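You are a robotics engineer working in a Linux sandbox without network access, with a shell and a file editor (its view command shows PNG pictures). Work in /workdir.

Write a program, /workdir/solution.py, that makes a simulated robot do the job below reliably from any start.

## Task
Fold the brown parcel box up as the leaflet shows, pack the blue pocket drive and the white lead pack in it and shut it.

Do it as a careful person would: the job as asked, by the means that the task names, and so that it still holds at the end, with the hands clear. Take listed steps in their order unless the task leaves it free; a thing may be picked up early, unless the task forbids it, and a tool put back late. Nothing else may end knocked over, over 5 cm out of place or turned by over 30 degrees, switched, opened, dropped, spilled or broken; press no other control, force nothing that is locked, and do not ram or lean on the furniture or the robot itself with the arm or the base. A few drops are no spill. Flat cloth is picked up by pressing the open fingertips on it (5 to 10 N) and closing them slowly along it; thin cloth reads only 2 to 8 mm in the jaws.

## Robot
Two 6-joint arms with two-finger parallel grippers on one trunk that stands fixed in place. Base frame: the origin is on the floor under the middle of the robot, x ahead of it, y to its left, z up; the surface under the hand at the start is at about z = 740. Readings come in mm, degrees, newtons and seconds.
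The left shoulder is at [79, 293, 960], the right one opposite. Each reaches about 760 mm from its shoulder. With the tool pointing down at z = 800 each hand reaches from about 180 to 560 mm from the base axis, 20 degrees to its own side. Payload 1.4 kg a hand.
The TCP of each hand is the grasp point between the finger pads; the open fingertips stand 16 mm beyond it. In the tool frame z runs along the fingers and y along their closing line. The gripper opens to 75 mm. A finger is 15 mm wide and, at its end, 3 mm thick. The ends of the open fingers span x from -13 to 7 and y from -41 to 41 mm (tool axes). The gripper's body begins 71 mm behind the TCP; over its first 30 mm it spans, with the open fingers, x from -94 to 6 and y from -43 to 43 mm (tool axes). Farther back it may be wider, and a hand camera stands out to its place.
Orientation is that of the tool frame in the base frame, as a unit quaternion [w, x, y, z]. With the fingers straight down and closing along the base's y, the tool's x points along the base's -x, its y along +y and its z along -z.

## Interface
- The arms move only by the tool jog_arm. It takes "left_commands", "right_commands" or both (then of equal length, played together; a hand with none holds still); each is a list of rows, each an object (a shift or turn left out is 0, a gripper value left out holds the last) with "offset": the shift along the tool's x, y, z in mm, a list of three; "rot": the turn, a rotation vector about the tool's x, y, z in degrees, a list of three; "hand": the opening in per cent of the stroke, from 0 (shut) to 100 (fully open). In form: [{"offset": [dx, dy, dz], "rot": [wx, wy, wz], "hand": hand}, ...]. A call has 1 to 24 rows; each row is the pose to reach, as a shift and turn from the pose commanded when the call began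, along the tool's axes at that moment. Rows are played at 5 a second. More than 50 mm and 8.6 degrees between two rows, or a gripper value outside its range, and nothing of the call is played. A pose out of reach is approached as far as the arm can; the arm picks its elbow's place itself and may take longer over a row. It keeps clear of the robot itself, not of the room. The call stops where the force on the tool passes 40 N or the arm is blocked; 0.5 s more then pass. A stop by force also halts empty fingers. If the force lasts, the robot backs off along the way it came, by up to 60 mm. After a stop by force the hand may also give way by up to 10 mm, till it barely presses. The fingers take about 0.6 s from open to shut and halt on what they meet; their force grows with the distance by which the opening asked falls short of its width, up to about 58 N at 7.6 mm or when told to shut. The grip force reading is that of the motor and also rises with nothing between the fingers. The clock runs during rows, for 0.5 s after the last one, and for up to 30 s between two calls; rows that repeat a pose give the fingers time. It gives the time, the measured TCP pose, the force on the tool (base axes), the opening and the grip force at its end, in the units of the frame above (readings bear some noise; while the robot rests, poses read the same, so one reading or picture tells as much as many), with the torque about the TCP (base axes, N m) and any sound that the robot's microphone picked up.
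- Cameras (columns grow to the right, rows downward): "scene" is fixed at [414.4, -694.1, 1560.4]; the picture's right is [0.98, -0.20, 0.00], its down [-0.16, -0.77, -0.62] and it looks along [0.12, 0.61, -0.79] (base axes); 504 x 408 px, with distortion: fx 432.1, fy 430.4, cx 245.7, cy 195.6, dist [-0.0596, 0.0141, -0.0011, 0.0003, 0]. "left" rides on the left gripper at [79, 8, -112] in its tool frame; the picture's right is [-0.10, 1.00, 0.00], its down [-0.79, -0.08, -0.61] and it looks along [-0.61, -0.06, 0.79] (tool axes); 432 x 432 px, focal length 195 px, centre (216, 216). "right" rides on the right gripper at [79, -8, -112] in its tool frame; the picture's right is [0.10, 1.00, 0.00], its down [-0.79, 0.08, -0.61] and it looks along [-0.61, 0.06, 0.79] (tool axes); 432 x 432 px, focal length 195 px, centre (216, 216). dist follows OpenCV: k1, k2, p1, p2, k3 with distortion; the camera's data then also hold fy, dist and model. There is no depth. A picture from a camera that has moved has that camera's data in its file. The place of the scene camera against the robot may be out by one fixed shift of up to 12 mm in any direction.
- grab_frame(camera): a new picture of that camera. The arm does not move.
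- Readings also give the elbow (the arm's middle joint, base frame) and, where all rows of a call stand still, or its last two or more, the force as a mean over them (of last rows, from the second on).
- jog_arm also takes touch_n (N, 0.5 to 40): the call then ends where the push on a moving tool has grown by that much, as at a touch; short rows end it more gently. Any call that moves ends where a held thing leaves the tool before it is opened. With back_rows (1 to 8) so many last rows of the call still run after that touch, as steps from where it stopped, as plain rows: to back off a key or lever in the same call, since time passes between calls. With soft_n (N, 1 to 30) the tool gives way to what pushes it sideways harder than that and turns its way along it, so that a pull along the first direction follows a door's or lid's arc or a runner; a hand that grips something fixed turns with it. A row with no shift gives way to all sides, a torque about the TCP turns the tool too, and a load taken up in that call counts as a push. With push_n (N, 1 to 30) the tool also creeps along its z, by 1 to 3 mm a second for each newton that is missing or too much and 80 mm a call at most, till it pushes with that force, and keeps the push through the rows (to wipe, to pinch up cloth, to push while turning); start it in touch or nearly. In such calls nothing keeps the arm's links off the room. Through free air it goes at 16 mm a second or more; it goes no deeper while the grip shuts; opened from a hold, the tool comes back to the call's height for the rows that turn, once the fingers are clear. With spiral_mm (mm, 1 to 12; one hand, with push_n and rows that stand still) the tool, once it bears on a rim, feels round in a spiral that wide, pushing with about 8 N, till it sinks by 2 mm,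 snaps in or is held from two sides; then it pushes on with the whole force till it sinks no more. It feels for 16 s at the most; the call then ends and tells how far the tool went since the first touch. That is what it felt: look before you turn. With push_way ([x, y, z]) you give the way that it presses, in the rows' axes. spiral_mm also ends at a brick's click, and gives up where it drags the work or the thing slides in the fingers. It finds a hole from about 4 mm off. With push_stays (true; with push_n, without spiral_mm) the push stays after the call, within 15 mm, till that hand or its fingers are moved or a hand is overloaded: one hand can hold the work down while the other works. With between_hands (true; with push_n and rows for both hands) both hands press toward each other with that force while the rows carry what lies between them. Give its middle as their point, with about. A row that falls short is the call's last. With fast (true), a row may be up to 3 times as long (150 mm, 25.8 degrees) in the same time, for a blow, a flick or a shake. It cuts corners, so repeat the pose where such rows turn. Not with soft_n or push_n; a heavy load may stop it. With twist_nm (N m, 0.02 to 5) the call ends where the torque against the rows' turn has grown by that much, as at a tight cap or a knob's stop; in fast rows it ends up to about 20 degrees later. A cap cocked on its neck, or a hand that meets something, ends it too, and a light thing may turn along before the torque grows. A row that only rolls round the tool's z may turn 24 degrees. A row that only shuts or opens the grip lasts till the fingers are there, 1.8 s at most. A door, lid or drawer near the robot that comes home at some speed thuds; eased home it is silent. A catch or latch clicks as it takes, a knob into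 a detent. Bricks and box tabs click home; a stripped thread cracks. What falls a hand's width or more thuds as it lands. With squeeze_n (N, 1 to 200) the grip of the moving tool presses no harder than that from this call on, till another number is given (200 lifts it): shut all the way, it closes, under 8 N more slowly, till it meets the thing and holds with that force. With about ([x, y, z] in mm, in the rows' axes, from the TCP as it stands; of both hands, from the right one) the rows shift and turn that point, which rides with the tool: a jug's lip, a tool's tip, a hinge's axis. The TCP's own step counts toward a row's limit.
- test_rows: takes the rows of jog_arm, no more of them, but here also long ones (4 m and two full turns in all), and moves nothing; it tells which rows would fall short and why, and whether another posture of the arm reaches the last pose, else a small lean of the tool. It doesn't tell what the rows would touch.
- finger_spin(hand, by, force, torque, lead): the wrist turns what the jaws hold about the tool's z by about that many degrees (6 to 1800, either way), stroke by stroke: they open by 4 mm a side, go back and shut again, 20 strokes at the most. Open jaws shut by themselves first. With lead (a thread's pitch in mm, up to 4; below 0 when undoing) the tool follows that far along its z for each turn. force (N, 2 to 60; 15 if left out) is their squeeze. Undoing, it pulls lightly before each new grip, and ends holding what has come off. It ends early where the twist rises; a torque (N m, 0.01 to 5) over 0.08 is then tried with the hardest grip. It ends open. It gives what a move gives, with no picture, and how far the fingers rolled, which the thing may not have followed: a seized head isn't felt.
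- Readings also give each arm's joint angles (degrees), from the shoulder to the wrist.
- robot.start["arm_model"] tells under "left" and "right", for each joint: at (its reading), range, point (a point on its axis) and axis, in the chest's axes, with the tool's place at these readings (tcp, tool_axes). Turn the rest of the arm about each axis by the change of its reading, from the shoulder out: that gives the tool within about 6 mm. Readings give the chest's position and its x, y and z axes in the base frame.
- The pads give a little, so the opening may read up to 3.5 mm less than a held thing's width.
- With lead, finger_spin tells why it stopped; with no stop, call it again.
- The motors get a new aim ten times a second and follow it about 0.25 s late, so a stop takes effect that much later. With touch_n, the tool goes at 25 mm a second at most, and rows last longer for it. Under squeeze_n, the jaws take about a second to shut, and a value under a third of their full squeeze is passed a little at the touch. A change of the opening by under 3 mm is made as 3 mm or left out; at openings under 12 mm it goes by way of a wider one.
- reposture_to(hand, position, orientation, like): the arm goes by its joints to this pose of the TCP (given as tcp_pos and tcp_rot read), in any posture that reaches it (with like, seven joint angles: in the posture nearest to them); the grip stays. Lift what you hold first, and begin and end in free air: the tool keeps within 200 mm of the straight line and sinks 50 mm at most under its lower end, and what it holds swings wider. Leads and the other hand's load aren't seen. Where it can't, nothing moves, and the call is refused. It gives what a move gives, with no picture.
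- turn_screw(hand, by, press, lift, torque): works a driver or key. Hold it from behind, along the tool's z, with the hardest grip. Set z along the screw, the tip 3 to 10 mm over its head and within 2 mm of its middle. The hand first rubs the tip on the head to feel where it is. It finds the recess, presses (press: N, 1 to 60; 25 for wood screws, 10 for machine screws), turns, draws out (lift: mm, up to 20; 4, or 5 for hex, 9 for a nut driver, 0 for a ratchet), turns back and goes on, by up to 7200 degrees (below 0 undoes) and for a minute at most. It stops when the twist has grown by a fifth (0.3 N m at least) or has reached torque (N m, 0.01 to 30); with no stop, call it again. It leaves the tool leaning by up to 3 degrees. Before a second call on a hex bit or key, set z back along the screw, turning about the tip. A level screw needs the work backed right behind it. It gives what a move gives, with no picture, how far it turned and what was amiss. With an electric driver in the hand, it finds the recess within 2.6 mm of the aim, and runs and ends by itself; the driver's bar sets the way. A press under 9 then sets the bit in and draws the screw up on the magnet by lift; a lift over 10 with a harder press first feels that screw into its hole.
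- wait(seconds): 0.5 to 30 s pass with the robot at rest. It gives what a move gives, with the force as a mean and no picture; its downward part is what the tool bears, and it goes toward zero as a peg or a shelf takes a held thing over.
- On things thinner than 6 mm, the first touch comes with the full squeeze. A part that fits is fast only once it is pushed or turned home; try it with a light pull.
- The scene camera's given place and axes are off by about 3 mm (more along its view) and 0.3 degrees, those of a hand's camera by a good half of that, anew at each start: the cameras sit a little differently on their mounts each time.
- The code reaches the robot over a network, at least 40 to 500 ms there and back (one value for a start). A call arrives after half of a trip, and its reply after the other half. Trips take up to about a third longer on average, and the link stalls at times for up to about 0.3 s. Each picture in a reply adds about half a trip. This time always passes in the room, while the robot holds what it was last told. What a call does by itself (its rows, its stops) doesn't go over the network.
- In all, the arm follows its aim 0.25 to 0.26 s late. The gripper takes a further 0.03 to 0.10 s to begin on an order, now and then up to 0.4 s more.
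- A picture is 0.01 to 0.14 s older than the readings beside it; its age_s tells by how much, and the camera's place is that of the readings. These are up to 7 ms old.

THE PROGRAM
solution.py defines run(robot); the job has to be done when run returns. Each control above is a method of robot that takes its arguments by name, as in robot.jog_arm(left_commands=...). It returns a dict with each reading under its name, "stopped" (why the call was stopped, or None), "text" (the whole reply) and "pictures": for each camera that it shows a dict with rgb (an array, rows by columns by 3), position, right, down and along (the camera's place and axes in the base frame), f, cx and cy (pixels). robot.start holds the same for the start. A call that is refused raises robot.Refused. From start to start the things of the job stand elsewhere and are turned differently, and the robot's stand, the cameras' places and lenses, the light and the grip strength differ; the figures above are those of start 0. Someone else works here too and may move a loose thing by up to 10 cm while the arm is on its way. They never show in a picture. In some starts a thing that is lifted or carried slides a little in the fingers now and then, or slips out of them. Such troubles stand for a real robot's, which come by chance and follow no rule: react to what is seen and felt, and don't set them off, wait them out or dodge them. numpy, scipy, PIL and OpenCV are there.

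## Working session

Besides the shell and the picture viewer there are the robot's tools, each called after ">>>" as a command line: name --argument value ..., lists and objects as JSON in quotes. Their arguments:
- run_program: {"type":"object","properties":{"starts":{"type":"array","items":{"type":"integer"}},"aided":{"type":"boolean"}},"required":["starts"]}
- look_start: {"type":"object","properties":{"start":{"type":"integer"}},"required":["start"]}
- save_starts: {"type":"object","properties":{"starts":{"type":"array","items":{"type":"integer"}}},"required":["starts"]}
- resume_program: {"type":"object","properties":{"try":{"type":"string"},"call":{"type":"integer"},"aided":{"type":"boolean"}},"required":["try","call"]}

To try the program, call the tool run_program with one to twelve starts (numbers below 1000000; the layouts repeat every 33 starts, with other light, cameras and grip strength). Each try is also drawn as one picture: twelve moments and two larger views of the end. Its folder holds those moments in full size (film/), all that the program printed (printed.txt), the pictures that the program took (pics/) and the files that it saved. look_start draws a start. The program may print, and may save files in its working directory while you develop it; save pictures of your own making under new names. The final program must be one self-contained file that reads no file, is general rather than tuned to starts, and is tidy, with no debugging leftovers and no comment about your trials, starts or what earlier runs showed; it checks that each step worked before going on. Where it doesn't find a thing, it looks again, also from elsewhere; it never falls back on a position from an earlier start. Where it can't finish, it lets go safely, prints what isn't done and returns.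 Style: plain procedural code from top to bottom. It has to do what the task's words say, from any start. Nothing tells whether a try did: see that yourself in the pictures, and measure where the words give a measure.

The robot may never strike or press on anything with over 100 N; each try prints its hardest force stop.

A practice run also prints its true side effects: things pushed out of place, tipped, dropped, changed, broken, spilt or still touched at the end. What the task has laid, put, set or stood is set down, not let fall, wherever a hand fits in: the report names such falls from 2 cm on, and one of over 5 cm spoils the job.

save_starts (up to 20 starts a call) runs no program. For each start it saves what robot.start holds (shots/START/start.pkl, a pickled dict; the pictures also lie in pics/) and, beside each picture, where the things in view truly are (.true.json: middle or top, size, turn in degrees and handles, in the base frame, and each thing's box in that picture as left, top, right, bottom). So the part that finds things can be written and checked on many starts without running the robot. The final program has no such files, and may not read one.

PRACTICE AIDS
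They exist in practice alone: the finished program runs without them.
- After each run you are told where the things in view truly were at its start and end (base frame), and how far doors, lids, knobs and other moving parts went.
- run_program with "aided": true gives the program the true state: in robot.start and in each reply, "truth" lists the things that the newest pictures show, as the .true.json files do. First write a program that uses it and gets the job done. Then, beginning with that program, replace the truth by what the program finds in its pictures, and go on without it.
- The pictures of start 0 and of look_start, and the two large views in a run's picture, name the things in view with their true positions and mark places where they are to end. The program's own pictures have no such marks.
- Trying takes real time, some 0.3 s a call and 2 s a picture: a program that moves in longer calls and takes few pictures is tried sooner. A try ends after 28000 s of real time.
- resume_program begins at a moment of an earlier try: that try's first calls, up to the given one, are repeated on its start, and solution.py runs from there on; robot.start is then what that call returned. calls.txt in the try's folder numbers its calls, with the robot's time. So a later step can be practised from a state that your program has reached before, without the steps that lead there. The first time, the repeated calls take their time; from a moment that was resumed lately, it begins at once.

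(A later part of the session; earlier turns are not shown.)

```bash
cd /workdir; cat f/g_fold.py
```

```text
# ---------------------------------------------------------------- folding

# Creases that one hand folds alone: a point on it, the bearing of its panel, the panel's length, where to look from.
CREASES = {'side+': ((HALF_X, 0), 0, WALL, 70), 'side-': ((-HALF_X, 0), 180, WALL, 70),
           'wing+': ((WING_X, 220), 0, WING, 260), 'wing-': ((-WING_X, 220), 180, WING, 260),
           'flap': ((0, 283.5), 90, FLAP, 280)}
TUCK = 118.0


def crease_stroke(name, camera_side, press=20.0):
    """One fingertip pins the card inside the crease; the other takes the panel's edge and rolls it over that tip.

    Folded card springs back by half, so a stroke begins where the last one left the panel, and the last one
    presses the panel nearly flat. Gives the way down, the pinned part and the rest."""
    point, heading, length, _ = CREASES[name]
    K, angle, most = frame((*point, 0), turn(Z, heading)), max(S['box']['angles'][name], 0), 38.0
    inset = 10 if angle < 4 else min(66 - length * cos(angle), length + 7)
    tilt, span, rim = -3, inset + length * cos(angle), length * sin(angle)

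    def axes(roll):
        return turn(Y, -roll) @ tool_axes(camera_side * Y)

    def pin(roll, gap, force, lift=0.0, jaws=None, inward=0.0, lead=0.0):
        return moved(K, touch((-inset - inward, 0, CARD + lift), axes(roll), gap, (lead, 0, -force), -X, jaws=jaws))

    def gap_at(roll, overlap=rim - span * sin(tilt)):
        """The opening at which the panel's edge lies that far up the outer finger."""
        return min(inset * cos(roll) + np.sqrt(max(length**2 - (overlap + inset * sin(roll))**2, 0)), OPEN)

    def flatten(fold, force):
        s = inset * sin(most)
        along, up = s * cos(fold) + 1.5 * sin(fold), s * sin(fold) - 1.5 * cos(fold) + 1.5
        gap, slant = np.hypot(inset + along, up - CARD), 0.6 * (180 - fold)
        roll = min(most, bearing(up - CARD - 2, inset + along))
        return moved(K, touch((along, 0, up), axes(roll), gap, (-force * sin(slant), 0, -force * cos(slant))))

    down = [pin(tilt, min(span + 11, OPEN), force, lift, inward=3) for lift, force in
            ((55 + rim, 0), (15 + rim, 0), (17, 0), (4, 0), (-1, 0), (0, 0.4 * press), (0, 0.8 * press))]
    rolls, pinned, flat = np.linspace(tilt, most, 9), down[-1:] * 2, []
    if angle < 55:
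        gap = gap_at(most)
        pinned += [pin(tilt, span, press, jaws=span - 13)] * 4
        pinned += [pin(a, gap_at(a), press, jaws=gap_at(a) - 13) for a in rolls[1:]]
        if angle > 27:
            gaps = np.linspace(gap, inset * cos(most), 5)[1:]
            pinned += [pin(most, gap, press, jaws=max(gap - 13, gaps[-1] - 4), lead=-3) for gap in gaps]
            gap = gaps[-1]
    else:
        gap, folds = inset * cos(most) + 1.5, np.linspace(134, 166 if length == WALL else 175, 7)
        gaps = np.linspace(OPEN, gap, 11)
        rolls = np.interp(-gaps, [-gap_at(a, 12) for a in rolls], rolls)
        pinned += [pin(a, OPEN, press, lead=-a / 16) for a in np.linspace(tilt, rolls[0], 6)[1:-1]]
        pinned += [pin(a, g, press - 3, lead=-a / 10) for a, g in zip(rolls, gaps)]
        flat = [flatten(fold, length / 3) for fold in folds] + [flatten(folds[-1], length / 3)] * 4
        flat += [flatten(fold, length / 3 * (fold - 110) / 66) for fold in folds[-2::-1]] + [pin(most, gap, press / 2)]
    out = [pin(most - 20 * t, gap + t * (OPEN - gap), press * (0.9 - 0.8 * t), lead=2) for t in np.arange(1, 7) / 6]
    out += [pin(most - back, OPEN, 0, lift) for lift, back in ((4, 20), (25, 26), (55, 32), (90, 36))]
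    return down, pinned + pinned[-1:], flat + out


def bear_down(hand, waypoint):
    """Goes lower or higher till the hand presses down as hard as the waypoint says; gives how much lower."""
    sink = 0.0
    for _ in range(3):
        missing = -waypoint['push'][2] - S['reply'][hand + '_contact_force'][2]
        if abs(missing) < 3.5:
            break
        sink += np.clip(missing / 4, -3, 3)
        follow({hand: [moved(frame(-sink * Z), waypoint)]})
    return sink


def fold_alone(name, enough, tries):
    """Folds a side, a wing or the flap till it stays at that angle."""
    box, behind = S['box'], -1 if name[-1] == '-' else 1
    ways = [(hand, side * behind * outward(hand)[1]) for hand in (S['back hand'], S['front hand']) for side in MARK]
    if name[:4] != 'side':
        ways = ways[:2]
    used, stops, strokes = [ways[0][0], (box['angles'][name] - 5, box['angles'][name] + 5)], S['stops'], []

    def done():
        hand, limits = used
        park(other(hand))
        creases = {name: limits}
        if name[:4] == 'side' and limits[1] > 90:
            creases.update({ear + name[4]: (-35, 8) for ear in ('front ear', 'back ear')})
        look_at_box({hand: CREASES[name][3] * outward(hand)[1]}, creases)
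        return box['angles'][name] >= enough - np.clip(sum(angle > 70 for angle in strokes) - 2, 0, 4)

    def act():
        hand, side = ways[ready_for([{hand: sum(crease_stroke(name, side), [])} for hand, side in ways], 5)]
        before = box['angles'][name]
        press = max((20 if before < 55 else 15) - 2 * (S['stops'] - stops), 11)
        down, pinned, out = crease_stroke(name, side, press)
        used[:] = hand, (max(before - 8, -2), min(before + 55, 102))
        park(other(hand))
        go_to(hand, down[0])
        follow({hand: down}, 25)
        lower = frame(-Z * bear_down(hand, down[-1]))
        follow({hand: [moved(lower, point) for point in pinned]}, squeeze_n=14)
        follow({hand: [moved(lower, point) for point in out]})
        strokes.append(before)
        box['angles'][name] = np.interp(before, (0, 25, 54, 55, 90), (12, 48, 72, 84, 92))

    until(f'Folding the {name}', done, act, tries)


def hand_axes(hand, lean, roll=0.0):
    return turn(Y, roll) @ tool_axes(outward(hand), lean)


def hold_path(hand, y, force):
    """Closed fingers come down on the base and pin it."""
    return [touch((0, y, CARD + z), hand_axes(hand, 33), push=-f * Z, across=4)
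            for z, f in ((90, 0), (50, 0), (15, 0), (4, 0), (0, 0), (0, force / 2), (0, force))]


def hold(hand, path):
    go_to(hand, path[0])
    follow({hand: path}, 20)


def let_go(hand, path):
    follow({hand: path[-3::-1]})


def ear_job(end, s):
    """One hand clamps the side wall; the other swings its ear round and squeezes it back against that wall."""
    worker = S['front hand'] if end < 0 else S['back hand']
    holder, name, tilt = other(worker), ('front ear' if end < 0 else 'back ear') + MARK[s], 85.5
    up, R = np.array([s * cos(tilt), 0, sin(tilt)]), hand_axes(holder, 38, s * (90 - tilt))
    grip = np.array([s * HALF_X, 63 if end < 0 else -38, CARD / 2]) + 26 * up
    clamp = [touch(grip + z * up, R, jaws=jaws, push=-force * Z)
             for z, jaws, force in ((70, 37, 0), (30, 37, 0), (0, 37, 0), (0, 0, 0), (0, 0, 6), (0, 0, 12))]
    R = hand_axes(worker, 25) if s > 0 else hand_axes(worker, 27, 12)
    hinge = np.array([s * (HALF_X + 45 * cos(tilt)), end * EAR_Y, 28])

    def swing(angle, effort=1.0):
        along, off = np.array([-s * sin(angle), end * cos(angle), 0]), np.array([s * cos(angle), end * sin(angle), 0])
        point = hinge + np.interp(angle, (100, 140), (35, 25)) * along
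        point += (1.5 + 13 * max(cos(angle), 0) + 12 * abs(sin(angle))) * off
        gap = s * (hinge - point)[0] + 1.5
        if angle < 140:
            gap = np.clip(gap + np.interp(angle, (110, 140), (20, 0)), 20, OPEN)
        return touch(point, R, gap, -effort * np.interp(angle, (0, 90, 130, 145), (0, 2, 2.4, 0)) * off, -s * X)

    start = min(S['box']['angles'][name], 60)
    first = swing(start - 18, 0)
    sweep = [beside(first, 50 * Z), beside(first, 20 * Z), first] + [swing(a) for a in np.arange(start, 100, 11)]
    squeeze = [swing(a) for a in np.linspace(105, 168, 9)] + [dict(swing(168), jaws=jaws) for jaws in (11, 11, 8, 8)]
    back = [swing(a, 0) for a in np.linspace(168, 70, 7)[1:]]
    return name, holder, worker, clamp, sweep, squeeze, back + [beside(back[-1], 50 * Z)]


def ear_needs(end, s):
    _, holder, worker, clamp, sweep, squeeze, back = ear_job(end, s)
    return {holder: clamp, worker: sweep + squeeze + back}


def look_with_both(creases=None, front=-130, back=130):
    look_at_box({S['front hand']: front, S['back hand']: back}, creases)


def fold_ear(end, s):
    box, name = S['box'], ear_job(end, s)[0]
    limits, strokes = [box['angles'][name] - 12, box['angles'][name] + 12], []

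    def done():
        side = box['angles']['side' + MARK[s]]
        look_with_both({name: limits, 'side' + MARK[s]: (side - 6, side + 6)})
        return box['angles'][name] >= (83 if len(strokes) < 3 else 78)

    def act():
        if box['angles']['side' + MARK[s]] < 72 and box['angles']['front ear' + MARK[s]] < 30:
            return fold_alone('side' + MARK[s], 81.5, 14)
        ready_for([ear_needs(end, s)])
        _, holder, worker, clamp, sweep, squeeze, back = ear_job(end, s)
        limits[:] = min(box['angles'][name], 40) - 15, 110
        make_room(worker)
        go_to(holder, clamp[0])
        follow({holder: clamp[:3]}, 30)
        follow({holder: clamp[3:4] * 4 + clamp[4:]}, squeeze_n=200)
        go_to(worker, sweep[0])
        follow({worker: sweep})
        follow({worker: squeeze}, squeeze_n=25)
        follow({worker: back})
        box['angles'][name] = 88.0
        strokes.append(name)
        follow({holder: [clamp[3], beside(clamp[3], NONE, 20), clamp[2], clamp[2], clamp[0]]})

    until(f'Folding the {name}', done, act, 5)


def make_room(hand):
    """Keeps the hand on its own side of the box, so that the other one can come in."""
    if at(inv(pose_of(S['box'])), hand_now(hand)['point']) @ outward(hand) < 115:
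        park(hand)


def across_axes(lean):
    """The jaws close along the box's y, the camera faces the robot, and the top leans to the box's front."""
    return turn(X, lean) @ tool_axes(X)


def across_touch(point, lean, gap=0.0, push=NONE, way=Y, jaws=None):
    return touch(point, across_axes(lean), gap, push, way, -2, jaws)


def frontward(angle):
    return np.array([0, -cos(angle), sin(angle)])


def on_front(wall, top, inner, s):
    """The point s mm down the outside of the inner wall, for these angles of the front's three creases."""
    angle = wall + top + inner
    return (np.array([-10, -HALF_Y, CARD / 2]) + WALL * frontward(wall) + STRIP * frontward(wall + top)
            + s * frontward(angle) + CARD / 2 * frontward(angle - 90))


def front_angles():
    return np.array([max(S['box']['angles'][name], 0) for name in ('front', 'top', 'inner')])


def front_lift(high=True):
    """A finger feels along the table for the front's far edge and lifts it by friction. Gives these three parts.

    From an edge that lies quite flat the fingertip soon slips; a low lift leaves the edge ajar for the high one."""
    rest = front_angles()
    edge, down = on_front(*rest, INNER), 4 if high else 2
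    overlap = min(edge[2], 12)

    def at_edge(point, inward=0.0, down=0.0):
        return across_touch(point - overlap * Z, 8, 50, (0, inward, -down), -Y)

    way = [at_edge(edge - 8 * Y + z * Z) for z in (60, 20, 5)]
    feel = [at_edge(edge - 8 * Y, 0, down)] * 5
    feel += [at_edge(edge, force, down) for force in (0, 3, 6, 8, 8, 8, 10 - down)]
    start = (*np.linspace(-0.6, 2, 10), 3, 5)
    if not high:
        lift = [at_edge(on_front(*rest + (a, 0, 0), INNER), 8) for a in (*start, 6, 6)]
        return way, feel, lift + [beside(lift[-1], (0, -8, -4)), way[1]]
    lift = [at_edge(on_front(*rest + (a, *[np.interp(a, (0, 15, 60), (0, 7, 13))] * 2), INNER), 5.5 - a / 35)
            for a in (*start, 8, 13, *np.linspace(20, 68 - rest[0], 6))]
    return way, feel, lift + [beside(lift[-1], (0, -y, z)) for y, z in ((5, -2), (30, -8), (50, 10))]


def front_roll(lever=21):
    """Brings the front wall up and the inner wall over the ears, and squeezes the two nearly together.

    The finger squeezes lever mm down the inner wall: near the crease it folds the strip, farther on the wall itself."""
    rest = front_angles()

    def rolling(*angles, inward=0.0, down=0.0):
        point, edge = on_front(*angles, 21), on_front(*angles, INNER)
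        point = edge - 26 * Z if edge[1] < point[1] else point
        return across_touch(np.maximum(point - 2 * sin(sum(angles)) * Y, (0, -200, 21)), 25, 38, (0, inward, -down))

    def raising(wall, gap):
        point = np.array([-10, -HALF_Y, CARD / 2]) + 35 * frontward(wall) + CARD / 2 * frontward(wall - 90)
        return across_touch(point, 52, gap, np.interp(wall, (50, 88), (0, 4)) * frontward(wall + 90), -Y)

    def squeezing(inner, s, lean):
        point = on_front(86, 92, inner, s)
        return across_touch(point, lean, (point[1] + 85.3) / cos(lean), 250 / s * cos(178 + inner) * Z)

    if rest[1] + rest[2] < 42:
        first = rolling(*rest)
        stages = [(*rest, 0, 0), (*np.maximum(rest, (88, 6, 5)), 4, 0), (*np.maximum(rest, (91, 14, 9)), 7, 1),
                  (*np.maximum(rest, (91, 38, 12)), 5, 7), (90, 62, 14, 3, 10), (81, 78, 15, -2, 9),
                  (87, 90, 18, 1, 10)]
        over = [beside(first, (0, -15, z)) for z in (70, 30, 0)] + [first]
        for a, b, n in zip(stages, stages[1:], (10, 5, 5, 5, 5, 5)):
            over += [rolling(*row[:3], inward=row[3], down=row[4]) for row in np.linspace(a, b, n + 1)[1:]]
    else:
        first = raising(rest[0] - 14, OPEN)
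        over = [beside(first, d * frontward(38)) for d in (90, 40, 0)]
        over += [raising(wall, OPEN) for wall in np.linspace(rest[0] - 8, 88, 8)]
        over += [raising(88, gap) for gap in (60, 48, 40)]
    return over, [squeezing(*row) for row in np.linspace((28, lever, 22), (74, max(lever - 4, 26), 0), 10)]


def on_walls(gap, z, down=0.0, lean=0.0, jaws=None):
    """The jaws stand astride the double front wall, one finger on its outside."""
    return across_touch((-10, -83.1, z), lean, gap, -down * Z, -Y, jaws)


def front_tabs():
    """The jaws slide down and shut the double wall over its slots. Gives these two parts and the way out."""
    lower = [on_walls(*row) for row in ((19, 24, 4), (22, 17, 6), (26, 10, 6), (28, 7, 4), (28, 10, -1))]
    close = [on_walls(gap, 11) for gap in (24, 20, 16)] + [on_walls(9.7, 11, jaws=7.5)] * 6
    out = [on_walls(gap, 10, 0, lean) for gap, lean in np.linspace((13, 0), (OPEN, 42), 9)]
    return lower, close, out + [beside(out[-1], (0, -y, z)) for y, z in ((15, 8), (45, 35), (70, 80))]


def tab_press():
    """While the front hand keeps the double wall shut, the back hand pushes its top down. Gives the way there too."""
    def on_top(y, z, down=0.0):
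        return touch((64, y, z), across_axes(-56) @ turn(Y, -10), push=-down * Z)

    shares = (0, 0.3, 0.6, 0.8, 1, 1, 1, 1, 1, 0.6, 0.2, 0)
    return ([on_top(y, z) for y, z in ((20, 120), (-45, 85), (-80, 66), (-80, 59))],
            {S['back hand']: [on_top(-80, 55, 27 * share) for share in shares],
             S['front hand']: [on_walls(9.7, 11, 26 * share, jaws=7.5) for share in shares]})


def front_press():
    """Both fingertips lie across the double wall and push its top down till its tabs are home."""
    hand, steps = S['front hand'], ((90, 0), (58, 0), (54, 0), (52, 8), (52, 16), (52, 24))
    paths = [[touch((0, -75, z), tool_axes(side * Y), push=-down * Z, jaws=50) for z, down in steps] for side in MARK]
    path = paths[ready_for([{hand: path} for path in paths])]
    park(other(hand))
    rise(hand, free_height())
    go_to(hand, path[0])
    follow({hand: path}, 20)
    follow({hand: [moved(frame(-Z * bear_down(hand, path[-1])), path[-1])] * 4 + path[-2::-1]}, 20)


def front_needs():
    path = sum(front_lift() + front_roll() + front_tabs(), [])
    way, press = tab_press()
    return {S['back hand']: hold_path(S['back hand'], 45, 18) + way + press[S['back hand']], S['front hand']: path}


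def fold_front():
    box, front, back = S['box'], S['front hand'], S['back hand']
    pin, limits, presses, stops = hold_path(back, 45, 18), {'front': (-2, 55)}, [], []

    def pin_base():
        ready_for([front_needs()])
        make_room(front)
        hold(back, pin)

    def raised():
        look_with_both(limits, -160)
        return box['angles']['front'] > 25

    def lift():
        pin_base()
        flat = box['angles']['front'] < 5
        for high in (False, True) if flat else (True,):
            way, feel, up = front_lift(high)
            go_to(front, way[0])
            follow({front: way}, 25, 0)
            follow({front: feel}, **({'push_n': 4 if high else 2} if flat else {}))
            follow({front: up})
        limits.update(top=(-3, 30))
        let_go(back, pin)

    def locked():
        look_with_both(limits)
        return box['angles']['front'] > 82 and len(presses) >= (1 if S['clicks'] >= 2 else 3)

    def lock():
        if box['angles']['front'] > 82:
            presses.append(front)
            return front_press()
        pin_base()
        stops.append(S['stops'])
        (over, squeeze), (lower, close, out) = front_roll(34 if stops[-1] > stops[-2] else 21), front_tabs()
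        way, press = tab_press()
        go_to(front, over[0])
        box['angles'].update(front=48.0, top=45.0, inner=50.0)
        limits.update(front=(-2, 96), top=(0, 100), inner=(0, 110))
        follow({front: over})
        follow({front: squeeze + lower}, squeeze_n=200)
        follow({front: close})
        let_go(back, pin)
        go_to(back, way[0])
        follow({back: way}, 25)
        follow(press)
        follow({back: way[::-1]}, 25)
        follow({front: out})
        if S['clicks']:
            box['angles'].update(front=90.0, top=88.0, inner=92.0)
            limits.clear()

    until('Lifting the front', raised, lift, 6)
    stops.append(S['stops'])
    until('Locking the front wall', locked, lock, 7)


def backward(angle):
    return np.array([0, cos(angle), sin(angle)])


def on_lid(wall, lid, s, off=0.0):
    """The point s mm along the lid and off mm outside it."""
    crease = np.array([0, HALF_Y, CARD / 2]) + WALL * backward(wall)
    return crease + s * backward(wall + lid) + off * backward(wall + lid - 90)


def back_swing():
    """The flap is pinched, and back wall and lid swing up by it as one. Gives the way in, the swing and the way out."""
    angles = S['box']['angles']
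    start = max(angles['back'], 0)

    def on_flap(wall, jaws=0.0, s=19):
        lid = min(0.25 * (wall - start) + angles['lid'], 10)
        angle = wall + lid + np.interp(wall, (start, start + 30, 84), (angles['flap'], 45, 25))
        push = (0.8 * backward(wall + lid + 90) + 2 * backward(wall + lid)) * min((wall - start) / 15, 1) * (jaws == 0)
        R = across_axes(angle - 90) @ turn(Y, -25)
        return touch(on_lid(wall, lid, LID) + s * backward(angle), R, push=push, across=-2, jaws=jaws)

    swing = [on_flap(start)] * 4 + [on_flap(a) for a in np.linspace(start + 3, 84, 16)] + [on_flap(84)] * 2
    swing += [on_flap(a) for a in np.linspace(84, 36, 8)[1:]]
    return ([on_flap(start, 30, s) for s in (90, 45, 19)], swing,
            [on_flap(36, jaws, s) for jaws, s in ((15, 19), (40, 19), (40, 19), (40, 70))])


def back_needs():
    return {S['front hand']: hold_path(S['front hand'], -30, 15), S['back hand']: sum(back_swing(), [])}


def raise_back():
    box, front, back = S['box'], S['front hand'], S['back hand']
    pin, limits = hold_path(front, -30, 15), {'flap': (30, 90)}

    def done():
        look_with_both(limits, back=260)
        return box['angles']['back'] > 22

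    def act():
        ready_for([back_needs()])
        way_in, swing, way_out = back_swing()
        limits.update(back=(-2, 50), lid=(-12, 40))
        limits['flap'] = limits.pop('flap')
        make_room(back)
        hold(front, pin)
        go_to(back, way_in[0])
        follow({back: way_in}, 25)
        follow({back: swing + way_out}, squeeze_n=200)
        box['angles'].update(back=31.0, lid=0.0, flap=50.0)
        let_go(front, pin)

    until('Raising the back wall', done, act, 3)


def lid_push(angle, effort=1.0, off=0.0):
    """The back hand's waypoint for the lid at that angle to the table; late on, its other finger backs the wall."""
    angles = S['box']['angles']
    start = min(angles['back'] + angles['lid'], 60)
    wall = np.interp(angle, (start, 102), (min(angles['back'], start), 90.5))
    point = on_lid(wall, angle - wall, np.interp(angle, (70, 105, 135, 150, 160), (125, 76, 62, 61, 65)),
                   1.5 + off + np.interp(angle, (30, 70), (18, 0)))
    push = effort * np.interp(angle, (start, start + 20, 100, 110), (0, 0.7, 1, 2.5)) * backward(angle + 90)
    lean = np.interp(angle, (120, 152, 168, 180), (-50, -35, -25, -22.5))
    R = across_axes(lean) @ turn(Y, np.interp(angle, (70, 120), (-15, 0)))
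    return touch(point, R, np.interp(angle, (100, 125), (0, OPEN)), push, -Y, -2)


def lid_rising():
    """The back hand's waypoints that bring the back wall upright and the lid well over the box."""
    wall, lid = S['box']['angles']['back'], S['box']['angles']['lid']
    if lid < 18:
        first = lid_push(min(wall + lid, 60), 0, 8)
        return ([beside(first, (0, y, z)) for y, z in ((100, 90), (70, 10), (35, 5), (0, 0))]
                + [lid_push(a) for a in np.linspace(min(wall + lid, 60), 150, 36)[1:]])
    behind = [(210, 110, 0, 0), (165, 35, 0, 0)] + [(y, 35, 0, (130 - y) / 20) for y in range(130, 89, -5)]
    behind += [(90, 42, 0, 2)] + [(90, 46, gap, 2) for gap in range(0, 76, 15)]
    lean = np.clip(lid - 102, -60, -45)
    return ([across_touch((0, y, z), lean, gap, -force * Y) for y, z, gap, force in behind]
            + [lid_push(a) for a in np.linspace(140, 150, 6)])


def lid_moves():
    """The stages of shutting the lid, each as hand: waypoints. The front hand holds the box down and lets go as the
    back hand brings the lid over, bends the flap in, and at last pats the lid home."""
    front, back, rest = S['front hand'], S['back hand'], min(S['box']['angles']['flap'], 75)
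    sag = 5.0 * (S['box']['angles']['lid'] >= 18)

    def on_strip(z, force=0.0, y=-74, gap=15):
        return across_touch((0, y, z), 52, gap, (0, 0.25 * force, -force))

    def on_flap(lid, flap, off=0.0):
        wall, lid = 90.5 - sag, lid + sag * (169 - lid) / 38
        point = on_lid(wall, lid - wall, LID) + np.interp(lid, (160, 169), (28, 24)) * backward(lid + flap)
        push = np.clip(0.09 * (flap - rest), 0, 6.7) * backward(lid + flap + 90)
        return across_touch(point + (3.5 + off) * backward(lid + flap - 90), 52, push=push)

    together, last = np.linspace(152, 169, 9), lid_push(180, 0)
    release = [on_strip(52), on_strip(60, 0, -82), on_strip(75, 0, -115, 0), on_strip(125, 0, -125, 0)]
    bend = [on_flap(150, rest, 12)] + [on_flap(150, a) for a in np.linspace(rest, TUCK, 11)] + [on_flap(150, TUCK)]
    pat = [on_strip(z, force, -55, 0) for z, force in ((100, 0), (70, 0), (58, 0), (54, 1), (52, 2), (52, 3), (52, 3))]
    return [{front: [on_strip(100), on_strip(65), on_strip(56), on_strip(52, 6), on_strip(52, 12), on_strip(52, 18)]},
            {back: lid_rising()},
            {front: release + bend},
            {front: [on_flap(a, TUCK) for a in together] + [on_flap(169, TUCK)], back: [lid_push(a) for a in together]},
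            {front: [on_strip(z, 0, y, 0) for y, z in ((-80, 62), (-120, 80), (-150, 100))]},
            {back: [lid_push(a) for a in (171, 173, 175, 177, 178, 179, 179)]},
            {front: pat},
            {back: [last] + [beside(last, (0, y, z)) for y, z in ((4, 3), (9, 15), (15, 30), (40, 90), (110, 100))]},
            {front: [on_strip(z, 0, y, 0) for y, z in ((-56, 60), (-120, 100))]}]


def lid_needs():
    return {hand: sum((stage.get(hand, []) for stage in lid_moves()), []) for hand in HANDS}


def shut_lid():
    box = S['box']
    limits = {name: (box['angles'][name] - 18, box['angles'][name] + 8) for name in ('back', 'lid')}

    def done():
        if 'flap' in limits:
            views = [view_of_box(S['front hand'], -160), view_of_box(S['back hand'], 240)]
            box['angles'].update(back=88.0, lid=91.0, flap=89.0)
            if follow_box(views, {'lid': (70, 95)}, 32) and box['angles']['lid'] > 78:
                return box['angles']['lid'] > 87
            box['angles'].update(back=52.0, lid=40.0, flap=45.0)
        look_with_both(limits, -160, 260)
        return False

    def act():
        ready_for([lid_needs()])
        stages = lid_moves()[-3::2] if box['angles']['lid'] > 78 else lid_moves()
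        make_room(S['back hand'])
        limits.update(back=(20, 96), lid=(0, 85), flap=(25, 80))
        for k, stage in enumerate(stages):
            for hand in set(stage).difference(*stages[:k]):
                go_to(hand, stage[hand][0])
            follow(stage)
        box['angles'].update(back=88.0, lid=91.0, flap=89.0)

    until('Shutting the lid', done, act, 4)
```

```bash
cd /workdir; cat so2.py; cat cl.py; ls; ls runs/079_start124* 2>/dev/null | head -30
```

```text
# so2.py RUNPREFIX [from step]: shorter: only stage headers, troubles and the last look before each
import sys,glob,re
k0=int(sys.argv[2]) if sys.argv[2:] else 99
for d in sorted(glob.glob(f'runs/{sys.argv[1]}*')):
    print('##',d[5:]);out=[];k=0;cnt=0
    for l in open(d+'/out.txt'):
        l=l.rstrip();m=re.match(r'(\d+) t(\d+) look \[(.*?)\] err \[(.*?)\] ?(.*)',l)
        if l.startswith('calibrated') or l.startswith('== 0') or l.startswith('real') or 'left the tool' in l and '!!' in l: continue
        if l.startswith('=='):
            k=int(l.split()[1]);w=l.split();out.append(f' |{k}@{w[4]},t{float(w[6]):.0f}');continue
        if m:
            e=max(abs(float(x)) for x in m[4].split());p=','.join(m[3].split())
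            if k>=k0 or e>4: out.append(f"{m[1]}[{p}]{'E%.0f'%e if e>2.5 else ''} {m[5]}".rstrip()+';')
        elif '!!' in l:
            m=re.match(r"\s*!! (\d+) \['(.*?)'.*?\] \[(.*)",l);t=re.sub(r"the force on the tool passed its limit at 40 N.*","40N",m[3])
            out.append(f"!{m[1]} {m[2].split(':')[0]} {t[1:70]}".replace("stopped in ","").replace(" hand","").replace("heard: ",""))
        elif '40 N' in l: continue
        else: out.append('\n'+l[:230]+'\n')
    print(re.sub(r'\n\s*\n','\n',' '.join(out)).strip())
# cl.py RUNPREFIX n0 n1 : list calls
import sys,glob,pickle,numpy as np
np.set_printoptions(suppress=True,linewidth=220,precision=0)
d=(glob.glob(f"runs/{sys.argv[1]}") or glob.glob(f"runs/{sys.argv[1]}*"))[0];C=pickle.load(open(d+'/calls.pkl','rb'));a,b=int(sys.argv[2]),int(sys.argv[3]);keys=sys.argv[4:] 
def v(x): return '('+','.join(f'{t:.0f}' for t in x)+')'
for c in C:
    if a<=c['n']<=b:
        print(c['n'],'t%.0f'%c['t'],'<'.join(c['who'][:2]),' '.join(f"{h[0]} tip{v(t[0])} F{v(t[1])} g{t[2]:.0f}/{t[3]:.0f}" for h,t in c['tips'].items()),' '.join(f"{k}={c['A'].get(k,0):.0f}" for k in keys),v(c['P']['brown parcel box']) if 'brown parcel box' in c['P'] else '',*c['odd'])
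__pycache__
b.sh
bd.sh
cal.pkl
cal1.py
cal2.py
cal3.py
cal4.py
chk.py
cl.py
col.py
dbg.py
dry.py
ed.py
f
geo.py
grepc.py
kin.py
last.sh
leaf.py
lib.py
lst.py
mk.py
mock.py
mont.py
o.sh
o2.sh
ov.py
p
pics
res.py
rs.sh
runs
shape.py
shots
so.py
so2.py
solution.py
st.py
start0
t1.py
t10.py
t11.py
t12.py
t13.py
t14.py
t15.py
t16.py
t17.py
t18.py
t19.py
t2.py
t20.py
t21.py
t22.py
t23.py
t24.py
t3.py
t4.py
t5.py
t6.py
t7.py
t8.py
t9.py
tmpl.py
top.py
top2.py
tr.py
txt.py
v
vw.py
z1.py
z2.py
calls.pkl
calls.txt
film
film.png
looks.pkl
out.txt
pics
printed.txt
shots.pkl
solution.py
state0.pkl
state1.pkl
state2.pkl
```

```bash
cd /workdir; cat f/f_place.py; cat f/z_run.py
```

```text
# ---------------------------------------------------------------- where the box has to lie

def gap_to(item, points):
    """How far points in the room are from the item, seen from above."""
    return (np.abs(at(inv(pose_of(item)), points)[..., :2]) - item['half']).max(-1)


def swept_points(job):
    """Points of the box and of the hands during a job (hand: waypoints), in the box's frame."""
    points = [points_of(S['box'])]
    for path in job.values():
        for waypoint in path[::3] + path[-1:]:
            tips = [(0, s * (waypoint['jaws'] / 2 + 5), TIP) for s in MARK]
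            points.append(at(waypoint['pose'], np.vstack([TOOL_CORNERS, tips])))
    return np.vstack(points)


def path_margins(places, hand, path):
    """For each place of the box, the hand's least margin of reach along the waypoints."""
    flip = S['box']['flip']
    poses = np.array([point['pose'] for point in path[::3] + path[-1:]]) @ np.diag([1, flip, 1, 1])
    return reach_margin(hand, on_table(places, flip)[:, None] @ poses).min(1)


def headroom(places, poses):
    """For each place of the box, how well a hand that comes down to these poses passes it, in steps of 3 mm."""
    body = np.vstack([TOOL_OUTLINE, WRIST_IN_TOOL, (-45, 0, -70), (0, 35, 0), (0, -35, 0)])
    box = points_of(S['box'])
    high = spread_over(on_table(places, S['box']['flip']), np.vstack([box[box[:, 2] > 15], NONE]))
    offsets = spread_over(poses, body).reshape(-1, 1, 3) - high[:, None]
    offsets[..., 2] = np.maximum(offsets[..., 2], 0)
    return (np.linalg.norm(offsets, axis=-1).min((1, 2)) - 24) / 3


def job_margins(places, job, items, next_grips=()):
    """For each place of the box, the least margin of a job: in reach, in room, and in table under what is pressed."""
    if len(places) > 400:
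        parts = np.array_split(places, len(places) // 400 + 1)
        return np.concatenate([job_margins(part, job, items, next_grips) for part in parts])
    box = S['box']
    B = on_table(places, box['flip'])
    points = swept_points(job)
    spots = spread_over(B, points)
    pressed = [point['point'] for path in job.values() for point in path if point['push'][2] < -7]
    margins = [(charted('room', spots) + 0.3 * points[:, 2] - 6).min(1) / 3,
               (charted('footing', spread_over(B, np.array([NONE, 70 * Y]))).min(1) - 45) / 3]
    margins += [(gap_to(item, spots[:, points[:, 2] < 30]) - 8).min(1) / 3 for item in items if not item['floor']]
    margins += [np.maximum(headroom(places, pose[None]), -2) for pose in next_grips]
    if pressed:
        margins.append(charted('footing', spread_over(B, np.array(pressed))).min(1) / 3 - 2)
    margins += [path_margins(places, hand, path) for hand, path in job.items()]
    if len(job) > 1:
        margins.append(15 - np.abs(wrapped(places[:, 2] - 90 - 90 * box['flip'])))
    return np.min(margins, 0)


def place_distance(places, place):
    return np.hypot(np.linalg.norm(places[:, :2] - place[:2], axis=1), 3 * wrapped(places[:, 2] - place[2]))


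def square_places(swing):
    return lattice(range(300, 530, 8), range(-300, 110, 12), 90 + 90 * S['box']['flip'] + around(swing, 6))


def choose_home(jobs):
    """The place that best suits all the jobs for two hands; one that is clear of the items if there is such."""
    places = square_places(6)
    places = places[np.abs(places[:, 1]) < 140]
    cost = 0.012 * place_distance(places, np.array([390, -80, 90 + 90 * S['box']['flip']]))
    for items in (S['items'], []):
        margins = np.array([job_margins(places, job, items) for job in jobs])
        best = (np.minimum(margins, 5).mean(0) + np.minimum(margins.min(0), 5) - cost).argmax()
        if margins[:, best].min() > 3:
            break
    S['home'] = places[best]


def drag(options, shift, leeway):
    """Presses with the best of the options (hand, waypoint in the room) and slides what lies under the fingers."""
    def worth(option):
        hand, start = option
        trailing = (at(start['pose'], WRIST_IN_TOOL) - start['point']) @ unit(shift)
        ends = [start, beside(start, shift / 2), beside(start, shift), beside(start, 70 * Z)]
        poses = np.array([end['pose'] for end in ends])
        return min(reach_margin(hand, poses).min(), 6, trailing + 25, (clearance(hand, poses).min() + leeway) / 6,
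                   charted('footing', np.array([end['point'] for end in ends])).min() / 6,
                   headroom(S['box']['place'][None], poses)[0] + leeway - 2)

    hand, start = max(options, key=worth)
    if worth((hand, start)) < 0:
        return None
    park(other(hand))
    rise(hand, free_height())
    travel(hand, beside(start, 70 * Z))
    follow_in_room({hand: [beside(start, z * Z) for z in (10, 2)]}, 20)
    path = [beside(start, 2 * Z)] * 2 + [beside(start, shift + 2 * Z)]
    follow_in_room({hand: path}, 12, push_n=5, push_way=(start['pose'][:3, :3].T @ -Z).tolist())
    rise(hand, 70)
    return hand


def drag_blank(place):
    B, shift = pose_of(S['box']), np.array([*(place - S['box']['place'])[:2], 0])
    options = [(hand, touch(at(B, (x, y, CARD)), tool_axes(side * B[:3, 1], lean), jaws=OPEN))
               for lean in (0, 20) for x in (0, -35, 35) for y in (40, 0, 110, 190, -50)
               for hand in HANDS[::-1] for side in MARK]
    for share in (1, 0.7, 0.4):
        hand = drag(options, 1.3 * share * shift + 18 * unit(shift), 24)
        if hand:
            S['box']['place'] = S['box']['place'] + share * shift
            return hand
    raise Failed('the blank cannot be reached')


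def wall_pinches():
    """The ways to take a raised side wall: the hand, its pinch, and its open jaws round the wall."""
    options = []
    for lean, y, s, out in lattice((0, 20), (0, -25, 25), (1, -1), (1, -1)):
        angle, pinch = S['box']['angles']['side' + MARK[s]], touch((s * HALF_X, y, 27), tool_axes(out * Y, lean))
        options += [(hand, pinch, beside(pinch, (30 * s * cos(angle), 0, 0), 38)) for hand in HANDS[::-1] if angle > 40]
    return options


def in_one_go(places):
    """Whether a hand can carry the box to each place without changing its grip."""
    possible = np.zeros(len(places), bool)
    for hand, _, over in wall_pinches():
        path = [over, beside(over, 60 * Z)]
        if path_margins(S['box']['place'][None], hand, path)[0] > 1:
            possible[~possible] = path_margins(places[~possible], hand, path) > 1
    return possible


def carry_box(place):
    """Pinches a raised side wall and slides the box by it as far toward the place as the arm reaches."""
    box, options = S['box'], []
    change = np.append((place - box['place'])[:2], wrapped(place[2] - box['place'][2]))
    for share in (1, 0.7, 0.4):
        poses = on_table(box['place'] + np.outer(np.linspace(0, share, 8), change), box['flip'])
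        for hand, pinch, over in wall_pinches():
            path = [moved(B, beside(pinch, 2 * Z)) for B in poses]
            ends = [[moved(B, beside(over, z * Z)) for z in (60, 0)] for B in poses[[0, -1]]]
            margin = reach_margin(hand, np.array([point['pose'] for point in path + ends[0] + ends[1]])).min()
            options.append((min(margin, 4) + 3 * share, margin, hand, share, path, ends))
    _, margin, hand, share, path, ends = max(options, key=lambda option: option[0])
    if margin < 0:
        raise Failed('the box cannot be reached')
    park(other(hand))
    rise(hand, free_height())
    travel(hand, beside(ends[0][0], Z * (free_height() - 100)))
    follow_in_room({hand: ends[0]}, 25)
    follow_in_room({hand: [beside(path[0], -2 * Z)]}, 10, 2, squeeze_n=200)
    follow_in_room({hand: path + [beside(path[-1], -2 * Z)]}, 20)
    box['place'] = box['place'] + share * change
    follow_in_room({hand: [beside(path[-1], -2 * Z, 8), ends[1][1], ends[1][1], ends[1][0]]}, 25)
    return hand


def ready_for(jobs, spare=1.5, next_grips=()):
    """Moves the box, if need be, to where one of these jobs can be done, and gives that job's number."""
    box = S['box']
    for moves in range(6):
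        here = [job_margins(box['place'][None], job, S['items'], next_grips)[0] for job in jobs]
        if max(here) >= spare:
            break
        walls = max(box['angles']['side+'], box['angles']['side-']) > 40
        places = square_places(42) if walls else lattice(range(290, 530, 8), range(-340, 110, 12), box['place'][2:])
        margins = np.max([job_margins(places, job, S['items'], next_grips) for job in jobs], 0)
        worth = np.minimum(margins, spare + 4.5) + 2 * np.minimum(margins, spare + 1) + 8 * in_one_go(places)
        cost = 0.012 * place_distance(places, S['home']) + 0.006 * place_distance(places, box['place'])
        best = (worth - cost).argmax()
        if margins[best] < max(here) + 1 or moves == 5 or moves and place_distance(places, box['place'])[best] < 9:
            break
        hand = carry_box(places[best]) if walls else drag_blank(places[best])
        look_at_box({hand: 90 * outward(hand)[1]})
    if max(here) < -3:
        raise Failed('there is no place where the hands reach the box')
    return int(np.minimum(here, spare + 0.5).argmax())


def outward(hand):
    """The way from the box to that hand's side of it, in the box's frame."""
    return Y if hand == S['back hand'] else -Y
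# ---------------------------------------------------------------- the job

def begin(robot):
    cameras = {name: new_view(picture)['pose'] for name, picture in robot.start['pictures'].items()}
    poses = {hand: read_pose(robot.start, hand) for hand in HANDS}
    S.clear()
    S.update(robot=robot, reply=robot.start, command=poses, jaws={hand: OPEN for hand in HANDS})
    S.update(trail=[], adrift=set(), clicks=0, stops=0, carrying=False)
    S.update(calibrated=False, fit={hand: ARM_MEAN for hand in HANDS}, views=[], air=np.full(CELLS, 999.0))
    S['camera'] = {'scene': cameras['scene'], **{hand: inv(poses[hand]) @ cameras[hand] for hand in HANDS}}
    S['box'] = new_box()
    S['items'] = [new_item('lead pack', 'white', 100, 50, 20), new_item('pocket drive', 'blue', 98, 54, 17)]


def look_around():
    until('Calibrating the arms', lambda: S['calibrated'], calibrate, 3)
    survey()
    S['box']['flip'] = 1.0 if cos(S['box']['place'][2]) < 0 else -1.0
    S['front hand'], S['back hand'] = HANDS[::int(S['box']['flip'])]


def clear_the_table():
    jobs = [ear_needs(end, s) for end in MARK for s in MARK] + [front_needs()]
    choose_home(jobs)
    zone = np.vstack([swept_points(job) for job in jobs])
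    zone = at(on_table(S['home'], S['box']['flip']), zone[zone[:, 2] < 30])
    for item in sorted(S['items'], key=lambda item: item['place'][0]):
        set_aside(item, zone)


def fold_sides():
    fold_alone('side-', 81.5, 14)
    fold_alone('side+', 81.5, 14)


def fold_ears():
    for end in (-1, 1):
        for s in (1, -1):
            fold_ear(end, s)


def fold_flap_and_wings():
    fold_alone('flap', 55, 10)
    fold_alone('wing+', 88.5, 14)
    fold_alone('wing-', 88.5, 14)


def pack_items():
    for item, s in zip(S['items'], (-1, 1)):
        pack_item(item, s)


STEPS = [look_around, clear_the_table, fold_sides, fold_ears, fold_front, fold_flap_and_wings, raise_back, pack_items,
         shut_lid]


def run(robot):
    begin(robot)
    for k, step in enumerate(STEPS):
        try:
            step()
        except Failed as trouble:
            print(f'Stopped: {trouble}. Not done:', ', '.join(left.__name__.replace('_', ' ') for left in STEPS[k:]))
            break
    else:
        print('The box is folded, packed and shut.')
    for hand in HANDS:
        with suppress(Failed):
            park(hand)
```

```bash
cd /workdir; python3 cl.py 079_start124 133 175 side+ side-
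```

```text
134 t325 travel:652<view_from:742 r tip(0,70,109) F(-3,-0,-0) g75/0 side+=0 side-=83 (402,-83,-174,1,0)
136 t332 travel:652<park:688 r tip(136,340,191) F(-1,1,-1) g75/0 side+=0 side-=83 (402,-83,-174,1,0)
137 t336 travel:652<carry_box:1111 l tip(-88,-26,99) F(1,-0,1) g40/0 side+=0 side-=83 (402,-83,-174,1,0)
138 t337 carry_box:1112<ready_for:1135 l tip(-87,-25,28) F(-1,0,1) g40/0 side+=0 side-=83 (402,-83,-174,1,0)
139 t339 carry_box:1113<ready_for:1135 l tip(-85,-25,27) F(-5,5,3) g2/50 side+=0 side-=90 (405,-82,-174,1,0)
140 t343 carry_box:1114<ready_for:1135 l tip(-83,-174,28) F(1,2,3) g2/50 side+=0 side-=89 (419,22,-139,2,0)
141 t345 carry_box:1116<ready_for:1135 l tip(-85,-24,87) F(-0,2,-1) g38/0 side+=0 side-=83 (419,22,-139,2,0)
142 t346 rise:676<view_from:741 l tip(-83,-24,110) F(-1,-1,-1) g38/0 side+=0 side-=83 (419,22,-139,2,0)
143 t348 travel:652<view_from:742 l tip(1,-90,110) F(-1,3,1) g75/0 side+=0 side-=83 (419,22,-139,2,0)
145 t351 travel:652<go_to:657 l tip(108,-1,56) F(-0,-5,-1) g70/0 side+=0 side-=83 (419,22,-139,2,0)
146 t353 act:1244<fold_alone:1251 l tip(108,-1,-3) F(2,4,17) g70/0 side+=0 side-=83 (419,22,-139,2,0)
147 t358 act:1246<fold_alone:1251 l tip(95,-2,16) F(2,-5,1) g44/0 side+=19 side-=83 (424,25,-140,1,0) stopped in row 16 (left hand): the held thing left the tool; the commanded pose is now the measured one
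148 t359 act:1246<fold_alone:1251 l tip(91,-2,10) F(2,-5,20) g42/0 side+=19 side-=83 (424,25,-140,2,0)
149 t362 act:1247<fold_alone:1251 l tip(110,-1,89) F(-0,5,0) g75/0 side+=19 side-=82 (424,25,-140,1,0)
150 t362 rise:676<view_from:741 l tip(109,-1,105) F(0,7,1) g75/0 side+=19 side-=82 (424,25,-140,1,0)
151 t363 anchor:628<travel:641  side+=19 side-=82 (424,25,-140,1,0)
152 t366 travel:652<view_from:742 l tip(1,-71,110) F(-1,5,-1) g75/0 side+=19 side-=82 (424,25,-140,1,0)
154 t374 travel:652<park:688 l tip(-138,-349,190) F(-2,1,0) g75/0 side+=19 side-=82 (424,25,-140,1,0)
155 t377 travel:652<carry_box:1111 r tip(104,-3,99) F(1,-1,0) g39/0 side+=19 side-=82 (424,25,-140,1,0)
156 t378 carry_box:1112<ready_for:1135 r tip(102,-3,31) F(1,-1,1) g39/0 side+=19 side-=82 (424,25,-140,1,0)
157 t380 carry_box:1113<ready_for:1135 r tip(84,-2,29) F(5,1,0) g0/36 side+=19 side-=82 (424,25,-140,1,0)
158 t382 carry_box:1114<ready_for:1135 r tip(97,-12,28) F(-1,0,-0) g0/36 side+=19 side-=82 (424,25,-140,1,0)
159 t385 carry_box:1116<ready_for:1135 r tip(102,-2,87) F(-0,0,-1) g38/0 side+=19 side-=82 (424,25,-140,1,0)
160 t386 rise:676<view_from:741 r tip(102,-4,110) F(1,1,-2) g38/0 side+=19 side-=82 (424,25,-140,1,0)
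161 t388 travel:652<view_from:742 r tip(-0,89,112) F(5,-0,0) g74/0 side+=19 side-=82 (424,25,-140,1,0)
163 t395 travel:652<carry_box:1111 r tip(102,-1,99) F(-3,-0,-0) g38/0 side+=19 side-=82 (424,25,-140,1,0)
164 t396 carry_box:1112<ready_for:1135 r tip(101,-3,30) F(-0,0,1) g38/0 side+=19 side-=82 (424,25,-140,1,0)
165 t398 carry_box:1113<ready_for:1135 r tip(83,-3,30) F(3,-0,1) g0/37 side+=19 side-=82 (424,25,-140,1,0)
166 t401 carry_box:1114<ready_for:1135 r tip(96,-13,29) F(1,0,0) g0/37 side+=19 side-=82 (424,25,-140,1,0)
167 t403 carry_box:1116<ready_for:1135 r tip(103,-3,88) F(-1,-0,0) g38/0 side+=19 side-=82 (424,25,-140,1,0)
168 t404 rise:676<view_from:741 r tip(102,-6,111) F(-1,-0,-2) g38/0 side+=19 side-=82 (424,25,-140,1,0)
169 t406 travel:652<view_from:742 r tip(-0,87,111) F(5,-1,-0) g75/0 side+=19 side-=82 (424,25,-140,1,0)
171 t413 travel:652<carry_box:1111 r tip(103,-3,98) F(-3,-0,-1) g38/0 side+=19 side-=82 (424,25,-140,1,0)
172 t415 carry_box:1112<ready_for:1135 r tip(102,-3,30) F(1,-0,1) g38/0 side+=19 side-=82 (424,25,-140,1,0)
173 t416 carry_box:1113<ready_for:1135 r tip(84,-3,28) F(3,-0,-1) g0/37 side+=19 side-=82 (424,25,-140,1,0)
174 t419 carry_box:1114<ready_for:1135 r tip(95,-12,28) F(-2,1,-1) g0/37 side+=19 side-=82 (424,25,-140,1,0)
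175 t421 carry_box:1116<ready_for:1135 r tip(102,-2,87) F(-0,-0,-2) g38/0 side+=19 side-=82 (424,25,-140,1,0)
```

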